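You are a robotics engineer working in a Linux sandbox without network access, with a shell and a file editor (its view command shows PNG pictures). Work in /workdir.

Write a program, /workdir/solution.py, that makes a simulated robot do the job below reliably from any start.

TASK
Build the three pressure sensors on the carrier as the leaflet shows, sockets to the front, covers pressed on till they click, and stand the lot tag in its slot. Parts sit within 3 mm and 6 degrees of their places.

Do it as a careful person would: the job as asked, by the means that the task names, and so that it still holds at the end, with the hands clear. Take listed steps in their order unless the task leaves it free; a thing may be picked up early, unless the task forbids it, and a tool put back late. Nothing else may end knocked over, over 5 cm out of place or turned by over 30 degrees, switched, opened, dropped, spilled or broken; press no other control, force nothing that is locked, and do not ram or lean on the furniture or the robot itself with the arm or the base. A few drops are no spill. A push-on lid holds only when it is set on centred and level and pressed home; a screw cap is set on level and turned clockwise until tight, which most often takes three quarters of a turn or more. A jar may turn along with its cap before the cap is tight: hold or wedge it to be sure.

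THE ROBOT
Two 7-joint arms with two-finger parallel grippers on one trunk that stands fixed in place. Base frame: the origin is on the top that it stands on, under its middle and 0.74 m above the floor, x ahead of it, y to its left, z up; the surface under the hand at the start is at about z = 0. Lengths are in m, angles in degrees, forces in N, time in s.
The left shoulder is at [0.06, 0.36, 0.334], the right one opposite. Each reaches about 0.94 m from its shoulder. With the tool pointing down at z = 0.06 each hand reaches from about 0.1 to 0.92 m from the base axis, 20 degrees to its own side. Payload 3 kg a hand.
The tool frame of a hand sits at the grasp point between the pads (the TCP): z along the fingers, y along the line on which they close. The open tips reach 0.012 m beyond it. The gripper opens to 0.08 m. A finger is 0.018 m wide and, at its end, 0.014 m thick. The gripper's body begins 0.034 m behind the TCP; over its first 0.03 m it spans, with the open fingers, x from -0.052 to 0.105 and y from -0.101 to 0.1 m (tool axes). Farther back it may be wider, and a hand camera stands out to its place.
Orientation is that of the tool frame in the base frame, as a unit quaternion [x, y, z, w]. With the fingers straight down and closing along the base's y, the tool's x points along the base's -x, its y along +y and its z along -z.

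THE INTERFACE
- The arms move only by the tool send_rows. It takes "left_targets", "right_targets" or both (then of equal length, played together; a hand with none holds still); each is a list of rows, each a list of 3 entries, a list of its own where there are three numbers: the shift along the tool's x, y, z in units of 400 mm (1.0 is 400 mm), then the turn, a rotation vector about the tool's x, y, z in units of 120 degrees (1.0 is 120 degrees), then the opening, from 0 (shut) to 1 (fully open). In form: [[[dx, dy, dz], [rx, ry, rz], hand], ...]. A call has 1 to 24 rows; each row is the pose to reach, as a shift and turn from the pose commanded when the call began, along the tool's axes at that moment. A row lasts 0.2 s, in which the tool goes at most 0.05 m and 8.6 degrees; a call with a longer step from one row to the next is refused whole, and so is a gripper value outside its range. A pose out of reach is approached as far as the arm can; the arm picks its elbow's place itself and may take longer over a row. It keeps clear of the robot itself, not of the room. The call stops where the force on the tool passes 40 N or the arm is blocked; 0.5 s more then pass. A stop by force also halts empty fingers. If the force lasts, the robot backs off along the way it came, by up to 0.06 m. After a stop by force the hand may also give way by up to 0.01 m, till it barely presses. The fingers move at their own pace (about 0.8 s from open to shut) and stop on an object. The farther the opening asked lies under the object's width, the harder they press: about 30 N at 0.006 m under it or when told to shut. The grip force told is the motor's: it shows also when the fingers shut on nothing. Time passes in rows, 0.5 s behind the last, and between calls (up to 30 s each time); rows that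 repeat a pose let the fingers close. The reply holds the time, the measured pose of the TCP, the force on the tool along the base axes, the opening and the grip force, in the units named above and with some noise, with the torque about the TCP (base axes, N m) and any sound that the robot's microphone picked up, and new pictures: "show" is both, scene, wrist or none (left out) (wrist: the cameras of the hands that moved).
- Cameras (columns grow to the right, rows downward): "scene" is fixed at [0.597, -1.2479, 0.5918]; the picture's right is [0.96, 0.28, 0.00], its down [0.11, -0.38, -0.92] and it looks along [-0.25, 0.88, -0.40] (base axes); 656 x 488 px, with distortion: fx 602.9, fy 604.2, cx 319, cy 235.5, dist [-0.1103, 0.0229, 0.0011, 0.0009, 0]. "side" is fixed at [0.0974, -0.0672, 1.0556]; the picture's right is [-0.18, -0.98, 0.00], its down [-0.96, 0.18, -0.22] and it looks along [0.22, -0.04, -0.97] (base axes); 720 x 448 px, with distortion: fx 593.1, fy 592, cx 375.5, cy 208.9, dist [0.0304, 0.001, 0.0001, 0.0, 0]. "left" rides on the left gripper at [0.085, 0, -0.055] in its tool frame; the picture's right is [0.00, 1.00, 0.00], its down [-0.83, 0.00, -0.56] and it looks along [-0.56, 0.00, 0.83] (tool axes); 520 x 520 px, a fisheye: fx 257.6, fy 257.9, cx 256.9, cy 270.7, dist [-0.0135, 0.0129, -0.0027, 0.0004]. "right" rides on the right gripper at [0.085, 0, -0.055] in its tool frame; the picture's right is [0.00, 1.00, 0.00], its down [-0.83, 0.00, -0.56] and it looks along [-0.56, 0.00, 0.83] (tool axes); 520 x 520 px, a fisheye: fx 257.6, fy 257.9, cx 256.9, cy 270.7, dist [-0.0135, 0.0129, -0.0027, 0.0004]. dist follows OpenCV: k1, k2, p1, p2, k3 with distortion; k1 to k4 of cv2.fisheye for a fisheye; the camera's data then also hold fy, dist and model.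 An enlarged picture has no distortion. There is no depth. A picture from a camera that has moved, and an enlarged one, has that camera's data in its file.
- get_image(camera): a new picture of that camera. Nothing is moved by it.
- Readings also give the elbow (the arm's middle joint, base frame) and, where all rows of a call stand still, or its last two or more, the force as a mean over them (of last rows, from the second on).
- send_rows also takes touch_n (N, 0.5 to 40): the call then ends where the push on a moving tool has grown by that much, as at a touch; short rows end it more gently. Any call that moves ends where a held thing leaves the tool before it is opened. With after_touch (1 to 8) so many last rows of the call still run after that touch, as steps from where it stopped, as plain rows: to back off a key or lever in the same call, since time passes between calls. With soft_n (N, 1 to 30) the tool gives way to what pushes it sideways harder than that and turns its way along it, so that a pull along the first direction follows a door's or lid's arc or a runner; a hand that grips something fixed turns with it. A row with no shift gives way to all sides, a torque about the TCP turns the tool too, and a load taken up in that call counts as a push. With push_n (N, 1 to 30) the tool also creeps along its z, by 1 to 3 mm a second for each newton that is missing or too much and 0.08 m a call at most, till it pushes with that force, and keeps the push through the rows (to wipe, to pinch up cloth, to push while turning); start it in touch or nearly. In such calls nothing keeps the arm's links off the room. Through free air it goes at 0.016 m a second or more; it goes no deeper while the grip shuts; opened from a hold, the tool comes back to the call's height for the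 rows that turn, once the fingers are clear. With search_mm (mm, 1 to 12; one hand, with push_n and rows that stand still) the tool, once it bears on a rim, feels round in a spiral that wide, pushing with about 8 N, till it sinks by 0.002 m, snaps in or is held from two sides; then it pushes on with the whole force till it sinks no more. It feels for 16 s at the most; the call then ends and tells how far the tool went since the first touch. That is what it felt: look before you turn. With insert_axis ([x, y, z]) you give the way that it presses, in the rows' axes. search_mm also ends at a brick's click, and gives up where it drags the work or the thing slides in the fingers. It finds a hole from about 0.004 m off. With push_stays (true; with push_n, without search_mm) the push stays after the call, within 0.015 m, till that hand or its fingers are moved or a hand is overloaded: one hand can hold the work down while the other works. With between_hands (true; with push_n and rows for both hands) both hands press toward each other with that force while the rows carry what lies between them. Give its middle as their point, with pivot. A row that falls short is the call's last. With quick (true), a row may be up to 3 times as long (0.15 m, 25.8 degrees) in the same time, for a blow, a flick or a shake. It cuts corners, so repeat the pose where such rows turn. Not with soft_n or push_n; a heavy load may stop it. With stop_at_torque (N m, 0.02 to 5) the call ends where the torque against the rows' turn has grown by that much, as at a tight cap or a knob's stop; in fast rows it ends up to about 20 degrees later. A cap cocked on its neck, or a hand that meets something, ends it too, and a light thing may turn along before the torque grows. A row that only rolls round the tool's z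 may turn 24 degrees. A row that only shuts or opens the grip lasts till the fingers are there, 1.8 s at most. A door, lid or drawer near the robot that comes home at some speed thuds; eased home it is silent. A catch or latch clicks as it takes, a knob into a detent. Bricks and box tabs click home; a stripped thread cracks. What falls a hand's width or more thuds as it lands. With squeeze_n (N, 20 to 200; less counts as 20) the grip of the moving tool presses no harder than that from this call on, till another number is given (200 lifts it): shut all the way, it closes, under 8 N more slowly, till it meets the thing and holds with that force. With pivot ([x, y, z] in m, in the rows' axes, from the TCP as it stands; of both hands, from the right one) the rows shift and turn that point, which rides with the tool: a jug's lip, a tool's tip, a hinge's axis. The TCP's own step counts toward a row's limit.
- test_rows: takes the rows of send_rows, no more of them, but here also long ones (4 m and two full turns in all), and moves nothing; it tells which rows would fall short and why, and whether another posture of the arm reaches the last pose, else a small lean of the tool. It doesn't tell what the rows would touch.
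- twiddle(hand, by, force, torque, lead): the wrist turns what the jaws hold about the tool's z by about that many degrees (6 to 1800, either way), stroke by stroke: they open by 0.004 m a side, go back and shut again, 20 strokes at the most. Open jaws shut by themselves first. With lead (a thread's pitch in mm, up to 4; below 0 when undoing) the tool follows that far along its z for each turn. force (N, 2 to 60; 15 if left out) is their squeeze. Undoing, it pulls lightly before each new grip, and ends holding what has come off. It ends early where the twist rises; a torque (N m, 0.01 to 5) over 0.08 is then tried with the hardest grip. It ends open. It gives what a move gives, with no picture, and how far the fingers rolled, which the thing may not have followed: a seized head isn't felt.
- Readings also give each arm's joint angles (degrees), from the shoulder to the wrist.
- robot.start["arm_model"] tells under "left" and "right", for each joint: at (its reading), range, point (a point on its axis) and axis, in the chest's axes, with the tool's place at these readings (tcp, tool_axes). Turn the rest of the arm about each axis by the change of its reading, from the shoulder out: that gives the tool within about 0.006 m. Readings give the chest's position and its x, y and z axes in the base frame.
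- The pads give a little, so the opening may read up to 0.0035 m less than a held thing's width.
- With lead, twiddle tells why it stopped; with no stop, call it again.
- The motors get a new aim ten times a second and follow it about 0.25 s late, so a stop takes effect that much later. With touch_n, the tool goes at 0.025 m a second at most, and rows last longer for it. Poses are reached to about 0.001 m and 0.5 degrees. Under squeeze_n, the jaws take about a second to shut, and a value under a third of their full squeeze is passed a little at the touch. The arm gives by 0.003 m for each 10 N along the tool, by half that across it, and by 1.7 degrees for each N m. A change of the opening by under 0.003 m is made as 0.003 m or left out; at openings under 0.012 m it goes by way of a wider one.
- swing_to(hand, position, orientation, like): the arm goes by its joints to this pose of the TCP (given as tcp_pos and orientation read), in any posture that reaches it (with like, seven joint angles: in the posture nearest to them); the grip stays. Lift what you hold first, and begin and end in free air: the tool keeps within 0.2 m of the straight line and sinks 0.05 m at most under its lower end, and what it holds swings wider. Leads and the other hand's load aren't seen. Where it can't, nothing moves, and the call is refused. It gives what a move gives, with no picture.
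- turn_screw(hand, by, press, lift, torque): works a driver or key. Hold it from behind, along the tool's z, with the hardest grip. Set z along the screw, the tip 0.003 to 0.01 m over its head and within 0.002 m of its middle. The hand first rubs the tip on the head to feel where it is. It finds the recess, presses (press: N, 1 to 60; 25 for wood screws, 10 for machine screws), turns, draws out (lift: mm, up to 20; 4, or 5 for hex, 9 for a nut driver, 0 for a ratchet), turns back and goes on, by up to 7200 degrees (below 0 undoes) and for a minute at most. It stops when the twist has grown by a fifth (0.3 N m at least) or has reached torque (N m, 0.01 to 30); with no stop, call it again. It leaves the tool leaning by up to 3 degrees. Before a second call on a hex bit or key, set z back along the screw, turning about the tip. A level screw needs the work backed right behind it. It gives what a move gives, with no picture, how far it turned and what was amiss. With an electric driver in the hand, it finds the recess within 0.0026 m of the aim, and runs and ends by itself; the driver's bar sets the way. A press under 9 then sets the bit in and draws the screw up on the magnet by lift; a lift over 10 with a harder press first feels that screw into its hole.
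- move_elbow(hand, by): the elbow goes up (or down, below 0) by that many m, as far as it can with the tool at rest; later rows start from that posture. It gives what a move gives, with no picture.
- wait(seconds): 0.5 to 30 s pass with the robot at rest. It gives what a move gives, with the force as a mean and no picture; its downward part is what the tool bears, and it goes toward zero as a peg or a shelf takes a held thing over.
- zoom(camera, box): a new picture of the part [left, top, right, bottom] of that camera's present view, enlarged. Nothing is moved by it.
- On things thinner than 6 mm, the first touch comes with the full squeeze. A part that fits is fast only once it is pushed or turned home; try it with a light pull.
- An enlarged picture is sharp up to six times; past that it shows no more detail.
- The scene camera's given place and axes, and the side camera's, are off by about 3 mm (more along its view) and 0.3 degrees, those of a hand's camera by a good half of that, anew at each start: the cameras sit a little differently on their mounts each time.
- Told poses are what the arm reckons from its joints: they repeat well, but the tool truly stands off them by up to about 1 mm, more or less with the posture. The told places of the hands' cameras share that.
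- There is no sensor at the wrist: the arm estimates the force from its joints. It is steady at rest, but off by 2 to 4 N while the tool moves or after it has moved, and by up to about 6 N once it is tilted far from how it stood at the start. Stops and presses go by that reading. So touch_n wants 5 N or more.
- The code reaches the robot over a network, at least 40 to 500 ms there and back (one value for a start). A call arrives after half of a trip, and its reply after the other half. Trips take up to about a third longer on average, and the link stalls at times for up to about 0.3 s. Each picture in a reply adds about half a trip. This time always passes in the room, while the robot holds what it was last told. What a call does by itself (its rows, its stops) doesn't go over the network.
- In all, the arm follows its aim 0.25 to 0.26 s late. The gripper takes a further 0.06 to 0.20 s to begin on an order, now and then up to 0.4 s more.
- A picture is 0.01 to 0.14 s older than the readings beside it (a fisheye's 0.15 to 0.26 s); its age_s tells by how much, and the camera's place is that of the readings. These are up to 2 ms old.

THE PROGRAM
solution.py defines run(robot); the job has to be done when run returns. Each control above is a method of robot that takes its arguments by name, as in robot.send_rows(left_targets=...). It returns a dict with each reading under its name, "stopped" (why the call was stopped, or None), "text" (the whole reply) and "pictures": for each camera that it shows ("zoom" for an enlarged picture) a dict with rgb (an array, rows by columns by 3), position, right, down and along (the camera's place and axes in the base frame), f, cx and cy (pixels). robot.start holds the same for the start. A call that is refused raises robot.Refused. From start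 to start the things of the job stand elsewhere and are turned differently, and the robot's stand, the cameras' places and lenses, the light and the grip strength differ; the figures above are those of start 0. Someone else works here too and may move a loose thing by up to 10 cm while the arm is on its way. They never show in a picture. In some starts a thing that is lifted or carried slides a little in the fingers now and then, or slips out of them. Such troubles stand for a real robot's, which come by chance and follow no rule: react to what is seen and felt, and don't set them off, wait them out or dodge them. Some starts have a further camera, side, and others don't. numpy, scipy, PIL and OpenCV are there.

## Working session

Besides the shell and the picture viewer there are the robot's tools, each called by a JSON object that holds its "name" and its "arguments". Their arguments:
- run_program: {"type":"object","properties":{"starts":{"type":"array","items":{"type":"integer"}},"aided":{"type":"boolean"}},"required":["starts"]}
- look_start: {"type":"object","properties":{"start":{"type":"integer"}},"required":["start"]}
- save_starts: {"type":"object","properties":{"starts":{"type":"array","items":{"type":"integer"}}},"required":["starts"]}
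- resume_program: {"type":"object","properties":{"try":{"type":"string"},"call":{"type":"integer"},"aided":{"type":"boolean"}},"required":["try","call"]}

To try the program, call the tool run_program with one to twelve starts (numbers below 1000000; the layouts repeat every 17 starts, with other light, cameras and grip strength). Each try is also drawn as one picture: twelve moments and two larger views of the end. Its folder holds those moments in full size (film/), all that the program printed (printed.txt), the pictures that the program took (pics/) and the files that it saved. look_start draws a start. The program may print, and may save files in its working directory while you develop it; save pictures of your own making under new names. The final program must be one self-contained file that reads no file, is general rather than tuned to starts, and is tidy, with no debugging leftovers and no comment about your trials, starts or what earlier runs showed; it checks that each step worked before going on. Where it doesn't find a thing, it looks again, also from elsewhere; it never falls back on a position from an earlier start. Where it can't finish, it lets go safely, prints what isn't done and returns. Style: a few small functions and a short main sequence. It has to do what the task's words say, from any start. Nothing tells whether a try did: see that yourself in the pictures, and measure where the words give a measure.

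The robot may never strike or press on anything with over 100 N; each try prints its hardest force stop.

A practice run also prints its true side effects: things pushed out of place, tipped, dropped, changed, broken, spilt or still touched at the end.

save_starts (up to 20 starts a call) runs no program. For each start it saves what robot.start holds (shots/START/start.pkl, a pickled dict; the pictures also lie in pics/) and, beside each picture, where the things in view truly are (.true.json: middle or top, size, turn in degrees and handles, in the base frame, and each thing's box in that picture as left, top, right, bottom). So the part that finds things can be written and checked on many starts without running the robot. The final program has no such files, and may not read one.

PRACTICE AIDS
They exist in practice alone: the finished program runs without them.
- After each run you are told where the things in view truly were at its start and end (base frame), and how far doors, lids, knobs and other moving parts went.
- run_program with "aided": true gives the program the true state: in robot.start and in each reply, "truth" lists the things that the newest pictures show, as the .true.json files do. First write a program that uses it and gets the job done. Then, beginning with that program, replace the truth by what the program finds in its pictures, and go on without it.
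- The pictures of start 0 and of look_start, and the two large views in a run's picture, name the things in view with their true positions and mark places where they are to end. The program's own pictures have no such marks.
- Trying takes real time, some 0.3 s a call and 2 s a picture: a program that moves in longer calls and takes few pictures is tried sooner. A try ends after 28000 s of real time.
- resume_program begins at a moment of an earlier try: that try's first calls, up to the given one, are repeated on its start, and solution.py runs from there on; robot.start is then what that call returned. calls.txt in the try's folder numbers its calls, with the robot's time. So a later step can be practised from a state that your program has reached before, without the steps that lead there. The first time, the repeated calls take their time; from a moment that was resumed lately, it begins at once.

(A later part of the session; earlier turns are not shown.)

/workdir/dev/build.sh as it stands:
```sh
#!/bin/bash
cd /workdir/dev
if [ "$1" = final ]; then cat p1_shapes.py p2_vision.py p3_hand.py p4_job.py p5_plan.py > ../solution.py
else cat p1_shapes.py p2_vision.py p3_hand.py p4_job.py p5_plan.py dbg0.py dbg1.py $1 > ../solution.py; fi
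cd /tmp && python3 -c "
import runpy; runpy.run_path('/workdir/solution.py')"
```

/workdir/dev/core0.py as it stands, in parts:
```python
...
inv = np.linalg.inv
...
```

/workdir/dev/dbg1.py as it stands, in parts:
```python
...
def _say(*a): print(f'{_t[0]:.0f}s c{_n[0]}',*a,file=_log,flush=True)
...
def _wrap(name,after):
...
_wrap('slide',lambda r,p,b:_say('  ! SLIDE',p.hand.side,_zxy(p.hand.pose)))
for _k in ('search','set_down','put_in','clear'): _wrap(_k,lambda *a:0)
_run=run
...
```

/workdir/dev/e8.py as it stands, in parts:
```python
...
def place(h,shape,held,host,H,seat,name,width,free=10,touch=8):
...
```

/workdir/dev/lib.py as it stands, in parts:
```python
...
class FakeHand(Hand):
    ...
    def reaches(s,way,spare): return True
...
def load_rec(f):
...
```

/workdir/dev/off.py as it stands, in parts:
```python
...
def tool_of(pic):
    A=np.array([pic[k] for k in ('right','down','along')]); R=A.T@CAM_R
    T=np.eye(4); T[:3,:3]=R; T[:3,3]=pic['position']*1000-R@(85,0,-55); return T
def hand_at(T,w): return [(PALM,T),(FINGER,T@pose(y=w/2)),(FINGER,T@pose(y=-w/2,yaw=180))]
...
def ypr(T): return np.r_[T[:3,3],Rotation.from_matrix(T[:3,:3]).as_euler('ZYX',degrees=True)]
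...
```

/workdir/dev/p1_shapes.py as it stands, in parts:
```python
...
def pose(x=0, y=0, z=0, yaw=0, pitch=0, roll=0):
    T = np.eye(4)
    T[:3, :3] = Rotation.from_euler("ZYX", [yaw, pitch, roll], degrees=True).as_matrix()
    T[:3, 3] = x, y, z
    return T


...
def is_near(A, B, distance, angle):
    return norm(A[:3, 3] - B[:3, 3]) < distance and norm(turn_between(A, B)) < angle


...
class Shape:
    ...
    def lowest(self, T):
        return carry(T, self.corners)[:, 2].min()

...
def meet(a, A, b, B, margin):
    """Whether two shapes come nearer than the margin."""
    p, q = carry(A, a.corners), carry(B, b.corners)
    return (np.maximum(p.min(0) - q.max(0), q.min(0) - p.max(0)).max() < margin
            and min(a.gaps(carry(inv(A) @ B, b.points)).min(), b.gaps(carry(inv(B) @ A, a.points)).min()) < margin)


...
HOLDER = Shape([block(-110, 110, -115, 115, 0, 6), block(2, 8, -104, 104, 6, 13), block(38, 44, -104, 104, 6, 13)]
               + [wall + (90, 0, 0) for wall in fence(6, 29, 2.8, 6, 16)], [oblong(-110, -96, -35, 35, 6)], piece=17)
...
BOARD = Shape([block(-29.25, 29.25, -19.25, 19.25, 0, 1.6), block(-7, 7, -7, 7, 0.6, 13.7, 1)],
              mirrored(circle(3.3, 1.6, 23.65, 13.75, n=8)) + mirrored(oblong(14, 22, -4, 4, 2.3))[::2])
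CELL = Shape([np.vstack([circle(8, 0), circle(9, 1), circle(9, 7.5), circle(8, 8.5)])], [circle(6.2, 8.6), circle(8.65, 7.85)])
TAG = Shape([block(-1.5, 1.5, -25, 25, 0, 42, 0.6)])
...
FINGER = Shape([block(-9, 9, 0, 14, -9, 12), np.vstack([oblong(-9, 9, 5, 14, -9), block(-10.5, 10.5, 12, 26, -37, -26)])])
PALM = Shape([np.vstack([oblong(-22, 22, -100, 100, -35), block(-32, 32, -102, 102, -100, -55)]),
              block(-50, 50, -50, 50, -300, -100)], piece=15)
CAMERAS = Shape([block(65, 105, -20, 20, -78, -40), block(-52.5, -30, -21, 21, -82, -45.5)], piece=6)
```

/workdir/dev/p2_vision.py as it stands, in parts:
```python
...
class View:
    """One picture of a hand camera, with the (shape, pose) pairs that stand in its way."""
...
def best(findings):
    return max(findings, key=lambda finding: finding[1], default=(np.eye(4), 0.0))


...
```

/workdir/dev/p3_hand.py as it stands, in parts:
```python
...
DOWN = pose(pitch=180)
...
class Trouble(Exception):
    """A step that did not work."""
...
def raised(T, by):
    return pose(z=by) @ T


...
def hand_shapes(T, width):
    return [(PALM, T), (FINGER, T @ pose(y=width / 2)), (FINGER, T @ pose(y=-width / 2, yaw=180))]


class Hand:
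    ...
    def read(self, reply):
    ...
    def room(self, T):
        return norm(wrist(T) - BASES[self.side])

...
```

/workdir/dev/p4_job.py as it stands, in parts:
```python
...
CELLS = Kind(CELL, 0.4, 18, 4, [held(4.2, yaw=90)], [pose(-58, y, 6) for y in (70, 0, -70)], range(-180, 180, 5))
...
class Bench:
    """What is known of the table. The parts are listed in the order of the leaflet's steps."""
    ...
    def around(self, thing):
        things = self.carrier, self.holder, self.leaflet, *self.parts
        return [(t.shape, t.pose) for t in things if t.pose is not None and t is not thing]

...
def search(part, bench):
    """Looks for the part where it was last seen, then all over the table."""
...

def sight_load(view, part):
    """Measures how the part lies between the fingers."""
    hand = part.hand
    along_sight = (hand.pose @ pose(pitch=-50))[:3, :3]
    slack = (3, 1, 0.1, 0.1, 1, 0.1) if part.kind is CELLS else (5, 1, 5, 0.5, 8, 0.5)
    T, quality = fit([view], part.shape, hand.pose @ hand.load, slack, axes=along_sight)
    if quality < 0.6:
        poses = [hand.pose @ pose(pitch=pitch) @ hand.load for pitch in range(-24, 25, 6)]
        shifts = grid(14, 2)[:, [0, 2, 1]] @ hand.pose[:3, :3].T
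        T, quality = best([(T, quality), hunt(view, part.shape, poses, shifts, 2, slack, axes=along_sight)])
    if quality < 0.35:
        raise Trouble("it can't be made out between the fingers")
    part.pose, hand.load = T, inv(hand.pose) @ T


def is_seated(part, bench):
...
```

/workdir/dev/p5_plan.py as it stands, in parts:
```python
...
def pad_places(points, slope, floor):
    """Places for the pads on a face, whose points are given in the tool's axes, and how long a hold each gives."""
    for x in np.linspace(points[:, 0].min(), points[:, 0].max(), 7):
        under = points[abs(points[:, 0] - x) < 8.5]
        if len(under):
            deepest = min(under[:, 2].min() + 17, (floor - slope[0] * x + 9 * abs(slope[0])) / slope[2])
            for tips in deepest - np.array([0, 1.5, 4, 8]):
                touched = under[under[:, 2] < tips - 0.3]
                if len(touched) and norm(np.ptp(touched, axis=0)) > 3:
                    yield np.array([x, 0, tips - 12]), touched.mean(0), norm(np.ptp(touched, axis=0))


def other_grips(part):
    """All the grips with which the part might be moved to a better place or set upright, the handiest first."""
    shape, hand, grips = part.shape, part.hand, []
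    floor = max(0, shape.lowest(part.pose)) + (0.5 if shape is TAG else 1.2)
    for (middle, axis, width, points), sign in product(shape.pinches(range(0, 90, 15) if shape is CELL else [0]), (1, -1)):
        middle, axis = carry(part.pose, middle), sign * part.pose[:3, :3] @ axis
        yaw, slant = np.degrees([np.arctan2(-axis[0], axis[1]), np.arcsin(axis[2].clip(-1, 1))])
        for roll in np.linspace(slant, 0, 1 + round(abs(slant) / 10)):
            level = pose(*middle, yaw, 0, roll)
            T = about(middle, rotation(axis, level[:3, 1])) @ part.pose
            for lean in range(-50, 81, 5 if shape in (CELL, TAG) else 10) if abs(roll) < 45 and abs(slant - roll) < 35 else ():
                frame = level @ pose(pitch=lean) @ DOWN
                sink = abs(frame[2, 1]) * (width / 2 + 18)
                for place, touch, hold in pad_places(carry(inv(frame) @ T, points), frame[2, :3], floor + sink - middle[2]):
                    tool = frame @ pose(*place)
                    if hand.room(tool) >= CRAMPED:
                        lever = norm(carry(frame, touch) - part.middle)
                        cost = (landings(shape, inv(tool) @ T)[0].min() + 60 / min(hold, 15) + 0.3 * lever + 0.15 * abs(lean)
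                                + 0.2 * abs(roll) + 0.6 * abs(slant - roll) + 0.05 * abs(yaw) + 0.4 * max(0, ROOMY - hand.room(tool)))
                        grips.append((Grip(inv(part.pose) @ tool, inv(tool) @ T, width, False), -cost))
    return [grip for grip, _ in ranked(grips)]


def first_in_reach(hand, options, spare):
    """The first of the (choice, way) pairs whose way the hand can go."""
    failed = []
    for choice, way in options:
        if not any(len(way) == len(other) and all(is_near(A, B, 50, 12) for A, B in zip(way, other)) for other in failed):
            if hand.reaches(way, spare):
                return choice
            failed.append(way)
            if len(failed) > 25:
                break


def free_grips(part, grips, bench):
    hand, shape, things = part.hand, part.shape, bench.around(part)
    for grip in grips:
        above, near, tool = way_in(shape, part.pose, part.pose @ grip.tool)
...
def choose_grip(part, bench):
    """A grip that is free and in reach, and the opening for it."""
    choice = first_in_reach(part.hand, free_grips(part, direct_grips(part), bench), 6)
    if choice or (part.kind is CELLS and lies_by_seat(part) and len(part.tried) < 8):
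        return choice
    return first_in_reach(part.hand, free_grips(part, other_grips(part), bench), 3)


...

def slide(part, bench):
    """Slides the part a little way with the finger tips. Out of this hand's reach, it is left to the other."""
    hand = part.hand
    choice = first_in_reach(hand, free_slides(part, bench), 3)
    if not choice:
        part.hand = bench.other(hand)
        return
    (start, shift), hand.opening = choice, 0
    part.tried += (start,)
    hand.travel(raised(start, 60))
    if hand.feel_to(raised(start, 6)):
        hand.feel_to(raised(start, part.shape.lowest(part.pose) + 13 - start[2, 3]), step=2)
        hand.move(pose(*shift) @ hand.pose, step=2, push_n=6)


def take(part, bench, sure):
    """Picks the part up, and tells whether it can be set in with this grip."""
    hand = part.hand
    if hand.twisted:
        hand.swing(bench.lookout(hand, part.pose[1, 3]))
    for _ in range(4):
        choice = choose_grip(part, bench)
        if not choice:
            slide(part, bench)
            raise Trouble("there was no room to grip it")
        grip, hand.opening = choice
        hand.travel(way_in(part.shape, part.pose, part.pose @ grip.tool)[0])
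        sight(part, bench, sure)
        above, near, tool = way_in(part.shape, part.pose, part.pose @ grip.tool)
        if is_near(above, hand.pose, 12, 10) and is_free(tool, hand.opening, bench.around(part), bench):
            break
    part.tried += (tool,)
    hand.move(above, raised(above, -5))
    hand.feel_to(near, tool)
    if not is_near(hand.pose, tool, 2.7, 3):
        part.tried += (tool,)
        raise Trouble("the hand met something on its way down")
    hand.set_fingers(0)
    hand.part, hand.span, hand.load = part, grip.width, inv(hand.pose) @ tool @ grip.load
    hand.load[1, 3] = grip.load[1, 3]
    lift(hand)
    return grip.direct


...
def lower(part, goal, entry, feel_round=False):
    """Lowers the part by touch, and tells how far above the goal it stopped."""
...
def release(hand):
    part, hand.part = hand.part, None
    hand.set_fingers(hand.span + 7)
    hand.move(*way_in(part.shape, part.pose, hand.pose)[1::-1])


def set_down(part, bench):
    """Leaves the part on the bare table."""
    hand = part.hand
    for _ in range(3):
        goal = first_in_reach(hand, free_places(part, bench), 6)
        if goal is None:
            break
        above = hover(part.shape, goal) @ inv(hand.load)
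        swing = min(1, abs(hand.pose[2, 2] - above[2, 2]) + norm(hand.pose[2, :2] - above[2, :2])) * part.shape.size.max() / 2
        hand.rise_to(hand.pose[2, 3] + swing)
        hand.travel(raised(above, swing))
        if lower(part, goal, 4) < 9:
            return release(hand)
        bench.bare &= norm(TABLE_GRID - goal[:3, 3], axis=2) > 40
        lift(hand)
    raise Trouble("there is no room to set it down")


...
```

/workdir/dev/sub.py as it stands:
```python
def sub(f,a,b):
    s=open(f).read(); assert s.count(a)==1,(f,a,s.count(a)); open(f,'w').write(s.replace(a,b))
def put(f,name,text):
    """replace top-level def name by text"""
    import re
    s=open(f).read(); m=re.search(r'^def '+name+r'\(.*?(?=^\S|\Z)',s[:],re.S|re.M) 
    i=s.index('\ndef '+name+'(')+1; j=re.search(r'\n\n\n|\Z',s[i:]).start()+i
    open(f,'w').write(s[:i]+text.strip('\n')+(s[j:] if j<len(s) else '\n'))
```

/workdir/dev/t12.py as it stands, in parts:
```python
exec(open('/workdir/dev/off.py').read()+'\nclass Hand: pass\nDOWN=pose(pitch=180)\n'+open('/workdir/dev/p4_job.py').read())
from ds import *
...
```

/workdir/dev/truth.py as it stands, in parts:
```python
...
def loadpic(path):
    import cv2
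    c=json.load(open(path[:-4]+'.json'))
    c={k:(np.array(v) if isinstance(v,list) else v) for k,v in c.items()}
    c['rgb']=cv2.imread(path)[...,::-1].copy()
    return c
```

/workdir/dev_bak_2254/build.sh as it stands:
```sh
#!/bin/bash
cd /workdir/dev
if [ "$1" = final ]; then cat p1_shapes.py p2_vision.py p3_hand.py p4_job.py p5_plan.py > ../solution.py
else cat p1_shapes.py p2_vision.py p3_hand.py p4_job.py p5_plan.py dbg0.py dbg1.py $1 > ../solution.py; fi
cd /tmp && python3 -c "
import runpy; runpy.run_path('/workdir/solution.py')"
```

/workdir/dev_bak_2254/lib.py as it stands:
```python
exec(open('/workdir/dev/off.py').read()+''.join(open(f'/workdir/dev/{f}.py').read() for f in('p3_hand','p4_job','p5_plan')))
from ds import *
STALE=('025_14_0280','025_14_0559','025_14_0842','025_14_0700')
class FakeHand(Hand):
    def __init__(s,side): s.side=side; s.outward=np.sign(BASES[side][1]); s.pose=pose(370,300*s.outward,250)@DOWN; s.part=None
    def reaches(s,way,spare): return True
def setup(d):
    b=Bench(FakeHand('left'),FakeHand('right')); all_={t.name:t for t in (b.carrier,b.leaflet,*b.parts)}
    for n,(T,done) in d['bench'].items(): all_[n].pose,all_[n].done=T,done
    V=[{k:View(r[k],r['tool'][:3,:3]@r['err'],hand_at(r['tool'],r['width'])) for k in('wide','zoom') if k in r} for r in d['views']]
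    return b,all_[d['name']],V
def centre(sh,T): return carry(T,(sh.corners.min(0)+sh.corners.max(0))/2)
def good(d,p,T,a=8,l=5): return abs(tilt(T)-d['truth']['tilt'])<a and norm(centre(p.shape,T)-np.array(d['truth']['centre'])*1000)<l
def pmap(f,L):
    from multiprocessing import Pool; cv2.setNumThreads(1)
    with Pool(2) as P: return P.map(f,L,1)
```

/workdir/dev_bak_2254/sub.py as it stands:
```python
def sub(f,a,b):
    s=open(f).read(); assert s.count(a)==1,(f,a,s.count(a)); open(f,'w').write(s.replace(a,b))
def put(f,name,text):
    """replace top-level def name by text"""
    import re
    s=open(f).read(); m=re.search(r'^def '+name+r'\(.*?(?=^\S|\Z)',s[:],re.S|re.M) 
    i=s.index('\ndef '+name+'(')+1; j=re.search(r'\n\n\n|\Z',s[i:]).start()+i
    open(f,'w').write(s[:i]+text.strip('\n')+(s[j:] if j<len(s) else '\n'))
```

View /workdir/v/a.png

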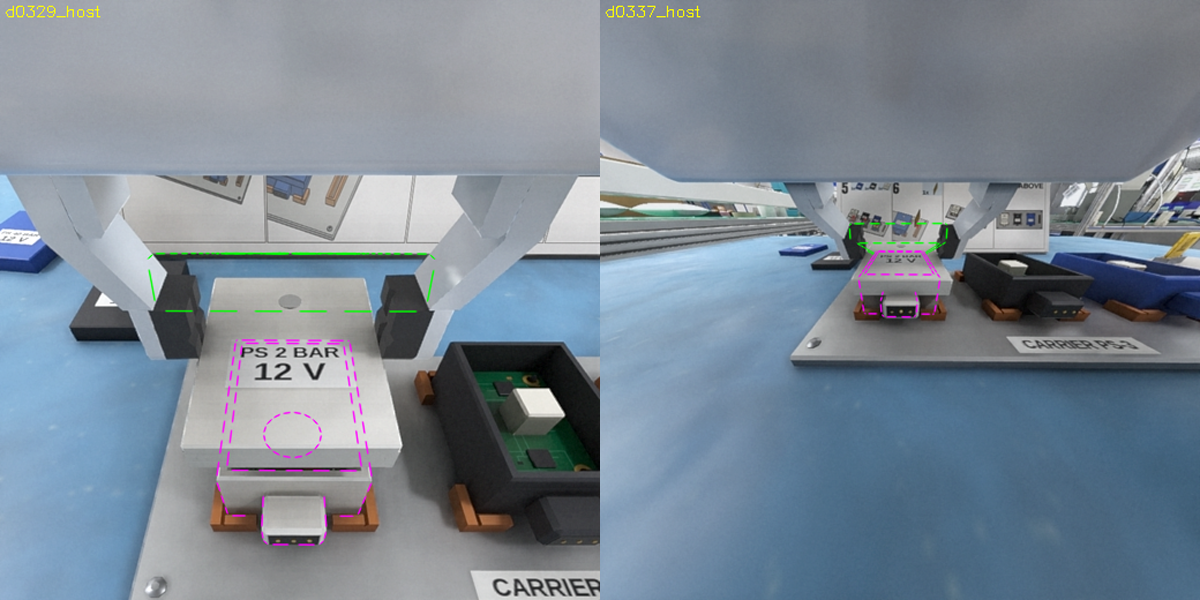

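```bash
cd /workdir; cat > dev/t25.py <<'E'
import glob,re,numpy as np
np.set_printoptions(suppress=True,precision=1,linewidth=200)
Q={}
for f in sorted(glob.glob('/workdir/runs/02[1-9]_*/log.txt')):
    last=None
    for l in open(f):
        m=re.search(r'took (.*?) w \S+ \[(.*?)\]',l)
        if m: last=(m.group(1),np.array(m.group(2).split(),float))
        m=re.search(r' load \[(.*?)\] (\S+)',l)
        if m and last:
            v=np.array(m.group(1).split(),float); d=v-last[1]; q=float(m.group(2)); k=last[0].split()[0] if 'cell' in last[0] else last[0].split()[-1]
            Q.setdefault(k,[]).append(q)
            if np.abs(d[:3]).max()>3 or q<0.5 or np.abs(d[4:]).max()>6 and k!='cell': print(f[14:-8],l.split()[1],last[0],d,q,l.split('|')[-1].strip() if '|' in l else '')
for k,v in Q.items(): print(k,len(v),np.percentile(v,[0,5,25,50,75]).round(2).tolist())
E
python3 dev/t25.py; cat dev/off.py; sed -n 1,60p dev/ds.py; ls runs/029_start3/pics | sed -n 1,8p; ls runs/029_start3/pics | wc -l
```

```text
021_start4 c273 green board [ 0.3 -0.6 -5.   0.  -0.3  0.4] 0.84 est-true [ 0.9 -0.1  0.1] yaw 0.0 tilt 1
025_start0 c512 lot tag [-6.4  0.1  2.8 -0.1  0.3 -0.2] 0.92 est-true [ 0.4 -0.1 -0.8] yaw 90.0 tilt 0
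025_start9 c72 white housing [ 0.7  0.6  7.1  0.2 -9.7 -1.2] 0.45 est-true [ 1.3  0.1 -0.3] yaw 0.0 tilt 10
025_start9 c79 white housing [ 0.6  0.5  7.2  0.2 -9.5 -1.4] 0.93 est-true [ 0.9  0.7 -0.1] yaw 0.0 tilt 0
025_start9 c87 white housing [ 0.6  0.3  7.4  0.5 -9.2 -1.6] 0.92 est-true [ 1.  -0.1 -0.1] yaw 0.0 tilt 0
029_start3 c231 red board [ 0.6 -0.4 -4.7 -0.1 -0.2  0.2] 0.91 est-true [0.3 1.3 0.4] yaw 0.0 tilt 0
029_start3 c329 white cover [11.1  0.3 14.3  0.  24.5 -0.1] 0.4 est-true [15.1 -0.1 19.6] yaw 0.0 tilt 2
029_start3 c337 white cover [13.5  1.5 -4.2 -0.2 43.3 -0.5] 0.53 est-true [17.7  2.2 10. ] yaw 0.0 tilt 6
029_start6 c315 green board [ 0.7 -0.6 -5.1 -0.4  0.2  0.3] 0.87 est-true [ 0.7  1.4 -0.1] yaw 0.0 tilt 0
housing 100 [0.45, 0.87, 0.92, 0.94, 0.96]
cell 72 [0.65, 0.71, 0.79, 0.86, 0.92]
board 59 [0.66, 0.69, 0.79, 0.84, 0.87]
cover 51 [0.4, 0.74, 0.82, 0.86, 0.9]
tag 18 [0.73, 0.8, 0.92, 0.92, 0.98]
import sys; sys.path.insert(0,'/workdir/dev')
from truth import *
from mont import mont
import time
exec(open('/workdir/dev/p1_shapes.py').read()+open('/workdir/dev/p2_vision.py').read())
np.set_printoptions(suppress=True,precision=2,linewidth=200)
CAM_R=np.array([[0,1,0],[-0.8268,0,-0.5626],[-0.5626,0,0.8268]])
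def tool_of(pic):
    A=np.array([pic[k] for k in ('right','down','along')]); R=A.T@CAM_R
    T=np.eye(4); T[:3,:3]=R; T[:3,3]=pic['position']*1000-R@(85,0,-55); return T
def hand_at(T,w): return [(PALM,T),(FINGER,T@pose(y=w/2)),(FINGER,T@pose(y=-w/2,yaw=180))]
def view_of(path,w=80):
    p=loadpic(path); return View(p,0,hand_at(tool_of(p),w))
SH={'housing':HOUSING,'cover':COVER,'board':BOARD,'cell':CELL,'tag':TAG,'leaflet':LEAFLET}
def true_pose(t):
    k=t['name'].split()[-1]; c=np.array(t['centre'])*1000
    return pose(c[0],c[1],t['foot_top_z'][0]*1000,t['yaw']+90)@pose({'housing':7,'leaflet':-96.5}.get(k,0))
def draw(view,items,scale=2,gain=1.2):
    im=cv2.resize((255*(view.camera['rgb'][...,::-1]/255.)**(1/gain)).astype(np.uint8),None,fx=scale,fy=scale,interpolation=cv2.INTER_CUBIC)
    for sh,T,*col in items:
        E=sh.outline(T,view.eye,[] if sh in (PALM,FINGER) else view.screens); E=E[view.shows(E).all(1)]
        for a,b in ((view.project(E)+.5)*scale-.5)*16:
            cv2.line(im,tuple((a*.85+b*.15).astype(int)),tuple((a*.15+b*.85).astype(int)),col[0] if col else (0,255,0),1,cv2.LINE_AA,4)
    return im[::-1,::-1].copy()
def ypr(T): return np.r_[T[:3,3],Rotation.from_matrix(T[:3,:3]).as_euler('ZYX',degrees=True)]
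def surveys(s): 
    d=sorted(glob.glob(f'/workdir/runs/008_start{s}'))[0]
    return [view_of(f) for f in sorted(glob.glob(d+'/pics/*.png')) if '000_' not in f]
def surveys(s):
    d=[d for d in sorted(glob.glob(f'/workdir/runs/0*_start{s}')) if d.split('/')[-1][:3] in('021','024','025')][-1]
    return [view_of(f) for f in sorted(glob.glob(d+'/pics/*.png')) if '000_' not in f][:3]
import pickle,glob,cv2,numpy as np
def drops(pat='*'):
    for f in sorted(glob.glob(f'/workdir/runs/{pat}/drop*.pkl')):
        d=pickle.load(open(f,'rb')); d['id']=f.split('/')[-2].replace('start','')+'_'+f[-8:-4]
        if d['truth']['centre'][2]<.08 and d['views']: yield d
def sheet(ims,name,cols=5,size=320):
    out=np.zeros((-(-len(ims)//cols)*size,cols*size,3),np.uint8)
    for i,(im,t) in enumerate(ims):
        im=cv2.resize(im,(size,size),interpolation=cv2.INTER_AREA)
        for k,tt in enumerate(t.split('\n')):
            cv2.putText(im,tt,(2,13+14*k),0,.45,(0,0,0),3); cv2.putText(im,tt,(2,13+14*k),0,.45,(0,255,255),1)
        out[i//cols*size:(i//cols+1)*size,i%cols*size:(i%cols+1)*size]=im
    cv2.imwrite(name,out)
if __name__=='__main__':
    sheet([(d['views'][0]['zoom']['rgb'][::-1,::-1,::-1].copy(),f"{d['id']} {d['name'][:14]}\ntilt {d['truth']['tilt']} {d['truth']['centre']}") for d in drops() if d['truth']['tilt']>3],'/workdir/v/a.png')
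000_left.json
000_left.png
000_right.json
000_right.png
000_scene.json
000_scene.png
000_side.json
000_side.png
188
```

```bash
cd /workdir; ls runs/029_start3/pics | grep png | tr '\n' ' '; cat dev/truth.py; cat runs/029_start3/pics/$(ls runs/029_start3/pics | grep zoom.json | head -1); sed -n 325,332p runs/029_start3/calls.txt
```

```text
000_left.png 000_right.png 000_scene.png 000_side.png 009_left.png 017_right.png 021_right.png 029_left.png 033_left.png 039_left.png 045_left.png 055_right.png 064_left.png 073_left.png 074_zoom.png 082_left.png 083_zoom.png 088_left.png 096_left.png 097_zoom.png 106_left.png 107_zoom.png 111_left.png 119_left.png 120_zoom.png 128_left.png 129_zoom.png 137_right.png 155_right.png 163_right.png 164_zoom.png 172_right.png 173_zoom.png 177_right.png 195_right.png 203_right.png 204_zoom.png 213_right.png 214_zoom.png 218_right.png 236_right.png 243_right.png 244_zoom.png 252_right.png 253_zoom.png 257_right.png 265_right.png 266_zoom.png 273_right.png 274_zoom.png 282_right.png 299_right.png 307_right.png 308_zoom.png 315_right.png 316_zoom.png 320_right.png 338_right.png 345_right.png 346_zoom.png 353_right.png 354_zoom.png 362_left.png 369_left.png 370_zoom.png 378_left.png 379_zoom.png 409_left.png 410_zoom.png 415_left.png 418_left.png 419_zoom.png 422_left.png 423_zoom.png 428_left.png 435_left.png 436_zoom.png 443_left.png 444_zoom.png 457_left.png 464_left.png 465_zoom.png 472_left.png 473_zoom.png 487_left.png 494_left.png 495_zoom.png 503_left.png 504_zoom.png 521_right.png 529_right.png 530_zoom.png 537_right.png 538_zoom.png import json,glob,pickle,numpy as np
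def things(i):
    T={}
    for f in glob.glob(f'/workdir/shots/{i}/pics/*.true.json'):
        for t in json.load(open(f))['things']:
            T[(t['name'],tuple(t['centre']))]=t
    return [T[k] for k in sorted(T)]
def loadpic(path):
    import cv2
    c=json.load(open(path[:-4]+'.json'))
    c={k:(np.array(v) if isinstance(v,list) else v) for k,v in c.items()}
    c['rgb']=cv2.imread(path)[...,::-1].copy()
    return c
{"position": [0.241, -0.0952, 0.1545], "right": [0.0033, 1.0, -0.0005], "down": [0.9441, -0.0029, 0.3295], "along": [0.3295, -0.0016, -0.9441], "f": 449.4, "cx": 264.6, "cy": 251.5, "age_s": 0.217}325 561.3 s send_rows
326 565.4 s send_rows
327 566.7 s wait
328 567.0 s get_image
329 567.5 s zoom
330 570.1 s send_rows
331 571.4 s send_rows
332 580.9 s send_rows
```

```bash
cd /workdir; python3 - <<'E'
import sys; sys.path.insert(0,'dev')
from sub import *
put('dev/p4_job.py','sight_load','''
def sight_load(view, part):
    """Measures how the part lies between the fingers, where it may have slid."""
    hand, findings = part.hand, []
    along_sight = (hand.pose @ pose(pitch=-50))[:3, :3]
    slack = (3, 1, 0.1, 0.1, 1, 0.1) if part.kind is CELLS else (5, 1, 5, 0.5, 8, 0.5)
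    for x, z, pitch in sorted(product(range(-9, 10, 3), range(-9, 10, 3), (-16, -8, 0, 8, 16)), key=norm):
        findings.append(fit([view], part.shape, hand.pose @ pose(x, 0, z, pitch=pitch) @ hand.load, slack, axes=along_sight))
        if findings[-1][1] > 0.7 or findings[0][1] > 0.6:
            break
    T, quality = best(findings)
    if quality < 0.55:
        raise Trouble("it can't be made out between the fingers")
    part.pose, hand.load = T, inv(hand.pose) @ T
''')
E
grep -n "took white housing\| load" runs/025_start9/log.txt | head -8; ls runs/025_start9/pics | grep png | head -30 | tr '\n' ' '
cat > dev/t26.py <<'E'
exec(open('/workdir/dev/lib.py').read())
def case(f,name,load,w):
    b=Bench(FakeHand('left'),FakeHand('right')); p=[t for t in b.parts if t.name==name][0]
    wide=loadpic(f[0]); tool=tool_of(wide); h=p.hand; h.pose=tool; h.load=DOWN@pose(*load)
    v=View(loadpic(f[1]),0,hand_at(tool,w)); t=time.time()
    global fit
    Q=[]; f0=fit
    def fit(*a,**k):
        r=f0(*a,**k); Q.append(round(float(r[1]),2)); return r
    try: sight_load(v,p)
    except Trouble as e: print(e)
    fit=f0
    print(ypr(DOWN@h.load),len(Q),max(Q),Q[:20],time.time()-t)
R='/workdir/runs/029_start3/pics/'
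case((R+'369_left.png',R+'370_zoom.png'),'white cover',(0.4,0,-14.4,-.4),53.5)
E
python3 dev/t26.py
```

```text
31:80s c44  took white housing w 48.1 [  3.    0.  -32.    0.4 -45.4  -0.7]
37:110s c69  took white housing w 48.1 [ -8.9   0.  -30.6  -0.1 -24.8   0.4]
38:112s c72  load [ -8.2   0.6 -23.5   0.1 -34.5  -0.8] 0.45 w 48.1 | est-true [ 1.3  0.1 -0.3] yaw 0.0 tilt 10
41:120s c79  load [ -8.3   0.5 -23.4   0.1 -34.3  -1. ] 0.93 w 48.1 | est-true [ 0.9  0.7 -0.1] yaw 0.0 tilt 0
46:134s c87  load [ -8.3   0.3 -23.2   0.4 -34.   -1.2] 0.92 w 48.1 | est-true [ 1.  -0.1 -0.1] yaw 0.0 tilt 0
62:203s c130  load [  3.3   0.4 -32.5   0.6 -44.8  -0.5] 0.94 w 48.1 | est-true [ 1.3 -0.1  0.1] yaw 0.0 tilt 0
110:334s c239  load [  0.1   0.1 -15.8 -89.6  -0.2  -0.1] 0.86 w 16.3 | est-true [-0.4  0.   0.6] yaw -15.0 tilt 0
212:487s c361  load [  0.5   0.1 -16.4 -89.9   0.1  -0.6] 0.94 w 13.3 | est-true [-0.5  1.2  0.1] yaw 0.0 tilt 1
000_left.png 000_right.png 000_scene.png 000_side.png 005_right.png 012_left.png 018_left.png 026_left.png 029_left.png 037_right.png 041_right.png 050_left.png 062_left.png 064_zoom.png 070_left.png 073_zoom.png 075_left.png 080_left.png 088_zoom.png 096_zoom.png 106_zoom.png 116_zoom.png 121_left.png 131_left.png 133_zoom.png 139_left.png 141_zoom.png 143_left.png 147_left.png 155_zoom.png [  0.39  -1.01 -19.66  -0.02  -1.42  -0.04] 4 0.83 [0.42, 0.47, 0.44, 0.83] 0.0518946647644043
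```

```bash
cd /workdir; grep -n "test\|SLIDE" runs/029_start2/log.txt | sed -n 1,12p | cut -c1-200; sed -n 40,56p runs/029_start2/log.txt | cut -c1-200; cat > dev/t27.py <<'E'
exec(open('/workdir/dev/lib.py').read())
def zxy(T): return np.r_[T[:3,3],Rotation.from_matrix((T@DOWN)[:3,:3]).as_euler('ZXY',degrees=True)].round().astype(int)
for f in ('029_start2/rec0292.pkl','029_start4/rec0293.pkl'):
    d,b,p,V=load_rec('/workdir/runs/'+f); p.pose=b.holder.pose@CELLS.places[1]
    t=time.time(); G=other_grips(p); print(len(G),time.time()-t)
    F=[g for g,_ in free_grips(p,G,b)]; print(len(F),time.time()-t)
    for g,o in F[:10]: print(zxy(p.pose@g.tool),o,p.hand.room(p.pose@g.tool))
    things=b.around(p); why={}
    for g in G:
        tool=p.pose@g.tool; z=zxy(tool); r=[]
        for shape,T in hand_shapes(tool,21)+[(CAMERAS,tool)]:
            n={PALM:'P',FINGER:'F',CAMERAS:'C'}[shape]
            if shape.lowest(T)<(0.3 if shape is FINGER else 2): r.append(n+'low')
            for o,pl in things:
                if meet(shape,T,o,pl,.5): r.append(n+{HOLDER:'h',BOARD:'b',TAG:'t',CELL:'c'}.get(o,'?'))
        k=(int(round(z[3]/15)*15),z[5]); 
        if k not in why or len(r)<len(why[k]): why[k]=r
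    for k in sorted(why): 
        if k[1]<=60 and abs(k[0])<80: print(k,why[k],end='; ')
    print()
E
python3 dev/t27.py
```

```text
53:236s c147     test  hand would fall short: row 4, 5 (row 4: the arm would meet the robot's body; short by 0.03 m and 0.0 deg
54:236s c147   ! SLIDE left [371 436 330   0   0  10]
65:347s c222     test hand would fall short: row 2, 3, 4, 5, 6, 7, 8, 9 (row 2: joint 7 at its end (1 is at the shoulder); shor
66:347s c223     test hand would fall short: row 2, 3, 4, 5, 6, 7, 8, 9 (row 2: the arm would meet the robot's body; short by 0
67:347s c224     test hand would fall short: row 3, 4, 5, 6 (row 3: the arm would meet the other arm; short by 0.159 m and 0.0 
68:347s c225     test hand would fall short: row 2, 3, 4, 5, 6, 7 (row 2: the arm would meet the robot's body; short by 0.087 m
69:347s c226     test hand would fall short: row 3, 4, 5, 6 (row 3: the arm would meet the other arm; short by 0.112 m and 0.0 
70:347s c227     test hand would fall short: row 2, 3, 4, 5, 6, 7 (row 2: the arm would meet the robot's body; short by 0.109 m
71:347s c228     test hand would fall short: row 3, 4, 5, 6 (row 3: the arm would meet the other arm; short by 0.087 m and 0.0 
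72:347s c229     test hand would fall short: row 2, 3, 4, 5, 6, 7 (row 2: the arm would meet the robot's body; short by 0.127 m
73:347s c230     test hand would fall short: row 3, 4, 5, 6 (row 3: the arm would meet the other arm; short by 0.087 m and 0.0 
74:347s c231     test hand would fall short: row 2, 3, 4, 5, 6, 7 (row 2: the arm would meet the robot's body; short by 0.142 m
178s c107  SEATED white housing [-0.1  0.   0.1 -0.2 -0.1 -0.1] 0.98 | est-true [ 1.5  0.5 -0.3] yaw 0.0 tilt 0
184s c111  grip cell of the white housing right OTHER land 4 tool [ 197 -254   22   31    0   40] w 18 38.23131885315053
189s c114  sight cell of the white housing [ 191.9 -257.6    6.     0.7   -0.     0. ] 0.81 | est-true [-0.1  0.4  0.3] yaw 1.0 tilt 0
196s c118  took cell of the white housing w 16.5 [  6.3   0.  -16.7 -36.8 -33.8  22.7]
206s c124  lower  -0.1 [ 0.5  0.2 -0.1 -0.1  0.  -0.2] tool [ 406 -260   17    0    0   40] tilt 0 F [ 1.8  1.4 -1.2] True
208s c127  grip cell of the white housing right direct tool [ 401 -260   16   90    0    0] w 18 38
214s c130  sight cell of the white housing [ 401.2 -259.2   -0.   -30.     0.2   -0.1] 0.64 | est-true [0.2 0.8 0.2] yaw -30.0 tilt 0
221s c134  took cell of the white housing w 16.5 [  0.4   0.  -16.4 -89.8  -0.2   0.2]
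226s c138  load [  0.5  -0.4 -16.4 -89.8  -0.2   0.3] 0.78 w 16.5 | est-true [-0.1  1.4 -0.4] yaw -30.0 tilt 0
226s c138  host [284.9  86.    7.9  -0.3  -0.1  -0.1] 0.76
232s c141  lower  0.7 [ 0.1 -0.2  0.7 -0.2  0.3  0.1] tool [285  85  28  89   0   0] tilt 0 F [ 0.6 -1.1 -0.8] True
236s c146  host [285.   86.1   7.9  -0.3  -0.1  -0.1] 0.72
236s c146  SEATED cell of the white housing [ 0.1  0.2  0.  -0.  -0.  -1.2] 0.67 | est-true [ 0.   1.4 -0.4] yaw -30.0 tilt 0
236s c147     test  hand would fall short: row 4, 5 (row 4: the arm would meet the robot's body; short by 0.03 m and 0.0 deg
236s c147   ! SLIDE left [371 436 330   0   0  10]
236s c147   ! take there was no room to grip it
236s c147  took cell of the black housing w 55.1 None
10 0.27521705627441406
3 0.37879061698913574
[ 199 -323   22   31    0   45] 38.23131885315053 289.77552260802463
[ 198 -324   22   31    0   40] 38.23131885315053 275.0381616404014
[ 197 -320   22   61    0   45] 38.23131885315053 268.82693870224165
(-15, np.int64(40)) ['Cb']; (15, np.int64(40)) ['Cb']; (30, np.int64(40)) []; (30, np.int64(45)) []; (60, np.int64(45)) []; 
8 0.2761409282684326
2 0.3422658443450928
[ 204 -344   22   34    0   40] 38.23131885315053 271.58755174917
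[ 204 -350   22  -26    0   40] 38.23131885315053 270.43557225510847
(-30, np.int64(40)) []; (-15, np.int64(40)) ['Cb']; (15, np.int64(40)) ['Cb']; (30, np.int64(40)) []; 
```

```bash
cd /workdir; python3 - <<'E'
import sys; sys.path.insert(0,'dev')
from sub import *
f='dev/p5_plan.py'
sub(f,"np.linspace(points[:, 0].min(), points[:, 0].max(), 7)","np.linspace(points[:, 0].min() - 4.5, points[:, 0].max() + 4.5, 9)")
sub(f,"range(0, 90, 15) if shape is CELL","range(0, 90, 10) if shape is CELL")
put(f,'first_in_reach','''
def first_in_reach(hand, options, spare):
    """The first of the (choice, way) pairs whose way the hand can go. Ways much like a failed one are passed over."""
    def alike(A, B):
        return is_near(A, B, 50, 12) and hand.room(A) < hand.room(B) + 8

    failed = []
    for choice, way in options:
        if not any(len(way) == len(other) and all(map(alike, way, other)) for other in failed):
            if hand.reaches(way, spare):
                return choice
            failed.append(way)
            if len(failed) > 30:
                break
''')
sub(f,"""        if lower(part, goal, 4) < 9:
            return release(hand)
""","""        if lower(part, goal, 4) < 9:
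            release(hand)
            part.pose = raised(part.pose, -part.shape.lowest(part.pose))
            return
""")
E
python3 dev/t27.py
```

```text
702 0.66206955909729
31 2.295654535293579
[ 196 -325   22   31    0   45] 38.23131885315053 286.13186579310303
[ 194 -326   22   31    0   45] 38.23131885315053 283.47314558163066
[ 198 -324   22   31    0   45] 38.23131885315053 288.7910729444597
[ 195 -326   23   31    0   45] 38.23131885315053 284.52351597737896
[ 196 -324   22   41    0   45] 38.23131885315053 281.38100951796775
[ 197 -324   23   31    0   45] 38.23131885315053 287.1824286431371
[ 193 -327   22    1    0   40] 38.23131885315053 270.49347694869255
[ 194 -326   22   41    0   45] 38.23131885315053 278.77531171746045
[ 195 -325   22   31    0   40] 38.23131885315053 271.6605599336178
[ 195 -325   23   41    0   45] 38.23131885315053 279.8097440913399
(-45, np.int64(50)) ['Ch']; (-45, np.int64(55)) ['Pb', 'Ch', 'Cb']; (-45, np.int64(60)) ['Pb', 'Clow', 'Ch', 'Cb']; (-30, np.int64(45)) []; (-30, np.int64(50)) ['Ch', 'Cb']; (-30, np.int64(55)) ['Ch', 'Cb', 'Cb']; (-30, np.int64(60)) ['Pb', 'Clow', 'Ch', 'Cb', 'Cb']; (-15, np.int64(40)) ['Cb']; (-15, np.int64(45)) ['Cb']; (-15, np.int64(50)) ['Cb']; (-15, np.int64(55)) ['Ch', 'Cb']; (-15, np.int64(60)) ['Pb', 'Pb', 'Pt', 'Clow', 'Ch', 'Cb']; (0, np.int64(40)) []; (0, np.int64(45)) ['Cb']; (0, np.int64(50)) ['Cb']; (0, np.int64(55)) ['Cb']; (0, np.int64(60)) ['Pb', 'Pb', 'Pb', 'Pt', 'Clow', 'Ch', 'Cb']; (15, np.int64(40)) ['Cb']; (15, np.int64(45)) ['Cb']; (15, np.int64(50)) ['Cb']; (15, np.int64(55)) ['Ch', 'Cb']; (15, np.int64(60)) ['Pb', 'Pb', 'Pt', 'Clow', 'Ch', 'Cb']; (30, np.int64(40)) []; (30, np.int64(45)) []; (30, np.int64(50)) ['Ch', 'Cb']; (30, np.int64(55)) ['Ch', 'Cb', 'Cb']; (30, np.int64(60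)) ['Pb', 'Clow', 'Ch', 'Cb', 'Cb']; (45, np.int64(40)) []; (45, np.int64(45)) []; (45, np.int64(50)) ['Ch', 'Cb']; (45, np.int64(55)) ['Pb', 'Ch', 'Cb']; (45, np.int64(60)) ['Pb', 'Clow', 'Ch', 'Cb']; (60, np.int64(50)) ['Cb']; (60, np.int64(55)) ['Pb', 'Cb']; (60, np.int64(60)) ['Pb', 'Clow', 'Ch', 'Cb']; (75, np.int64(55)) []; (75, np.int64(60)) ['Clow', 'Ch']; 
704 0.6425163745880127
28 2.086606502532959
[ 202 -349   22  -26    0   45] 38.23131885315053 281.2376072934212
[ 202 -345   22   34    0   45] 38.23131885315053 282.51132072473183
[ 199 -347   22    4    0   40] 38.23131885315053 274.9452933533924
[ 200 -346   22   34    0   45] 38.23131885315053 279.9022915070009
[ 200 -347   22  -26    0   45] 38.23131885315053 278.6462966963487
[ 200 -347   23    4    0   40] 38.23131885315053 275.90947956497655
[ 201 -346   23   34    0   45] 38.23131885315053 280.9315833138073
[ 201 -348   23  -26    0   45] 38.23131885315053 279.6712058286939
[ 203 -344   23   34    0   45] 38.23131885315053 283.5411809787575
[ 203 -349   23  -26    0   45] 38.23131885315053 282.26319698737854
(-60, np.int64(55)) ['Pb', 'Ch', 'Cb']; (-60, np.int64(60)) ['Pb', 'Clow', 'Ch', 'Cb']; (-45, np.int64(50)) ['Ch', 'Cb']; (-45, np.int64(55)) ['Pb', 'Ch', 'Cb']; (-45, np.int64(60)) ['Pb', 'Pt', 'Clow', 'Ch', 'Cb']; (-30, np.int64(40)) []; (-30, np.int64(45)) []; (-30, np.int64(50)) ['Ch', 'Cb']; (-30, np.int64(55)) ['Pb', 'Ch', 'Cb']; (-30, np.int64(60)) ['Pb', 'Pt', 'Clow', 'Ch', 'Cb']; (-15, np.int64(40)) ['Cb']; (-15, np.int64(45)) ['Cb']; (-15, np.int64(50)) ['Ch', 'Cb']; (-15, np.int64(55)) ['Pb', 'Ch', 'Cb']; (-15, np.int64(60)) ['Pb', 'Pb', 'Pt', 'Clow', 'Ch', 'Cb']; (0, np.int64(40)) []; (0, np.int64(45)) ['Cb']; (0, np.int64(50)) ['Cb']; (0, np.int64(55)) ['Cb']; (0, np.int64(60)) ['Pb',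 'Pb', 'Pt', 'Clow', 'Ch', 'Cb']; (15, np.int64(40)) ['Cb']; (15, np.int64(45)) ['Cb']; (15, np.int64(50)) ['Cb']; (15, np.int64(55)) ['Ch', 'Cb']; (15, np.int64(60)) ['Pb', 'Pb', 'Pt', 'Clow', 'Ch', 'Cb']; (30, np.int64(40)) []; (30, np.int64(45)) []; (30, np.int64(50)) ['Ch', 'Cb']; (30, np.int64(55)) ['Pb', 'Ch', 'Cb']; (30, np.int64(60)) ['Pb', 'Clow', 'Ch', 'Cb', 'Cb']; (45, np.int64(45)) []; (45, np.int64(50)) ['Ch', 'Cb']; (45, np.int64(55)) ['Pb', 'Ch', 'Cb']; (45, np.int64(60)) ['Pb', 'Pt', 'Clow', 'Ch', 'Cb']; (60, np.int64(50)) ['Cb']; (60, np.int64(55)) ['Pb', 'Cb']; (60, np.int64(60)) ['Pb', 'Clow', 'Ch', 'Cb']; (75, np.int64(60)) ['Clow', 'Ch', 'Cb']; 
```

```bash
cd /workdir; python3 - <<'E'
import sys; sys.path.insert(0,'dev')
from sub import *
f='dev/p5_plan.py'
sub(f,'''def take(part, bench, sure):''','''def make_room(part, bench):
    """Moves away a loose neighbour that is in the hand's way, or else slides the part itself."""
    loose = [t for t in bench.parts if t.pose is not None and not t.done and t is not part]
    for neighbour in sorted(loose, key=lambda t: norm(t.middle - part.middle))[:4]:
        place, neighbour.pose = neighbour.pose, None
        helps = norm(place[:3, 3] - part.middle) < 140 and choose_grip(part, bench)
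        neighbour.pose = place
        if helps and neighbour.hand is part.hand and choose_grip(neighbour, bench):
            take(neighbour, bench, 0.55)
            return set_down(neighbour, bench)
    slide(part, bench)


def take(part, bench, sure):''')
sub(f,"""            slide(part, bench)
            raise Trouble("there was no room""","""            make_room(part, bench)
            raise Trouble("there was no room""")
sub('dev/dbg1.py',"for _k in ('search',","_wrap('make_room',lambda r,p,b:_say('  ! ROOM'))\nfor _k in ('search',")
E
dev/build.sh
```

```text
(no output)
```

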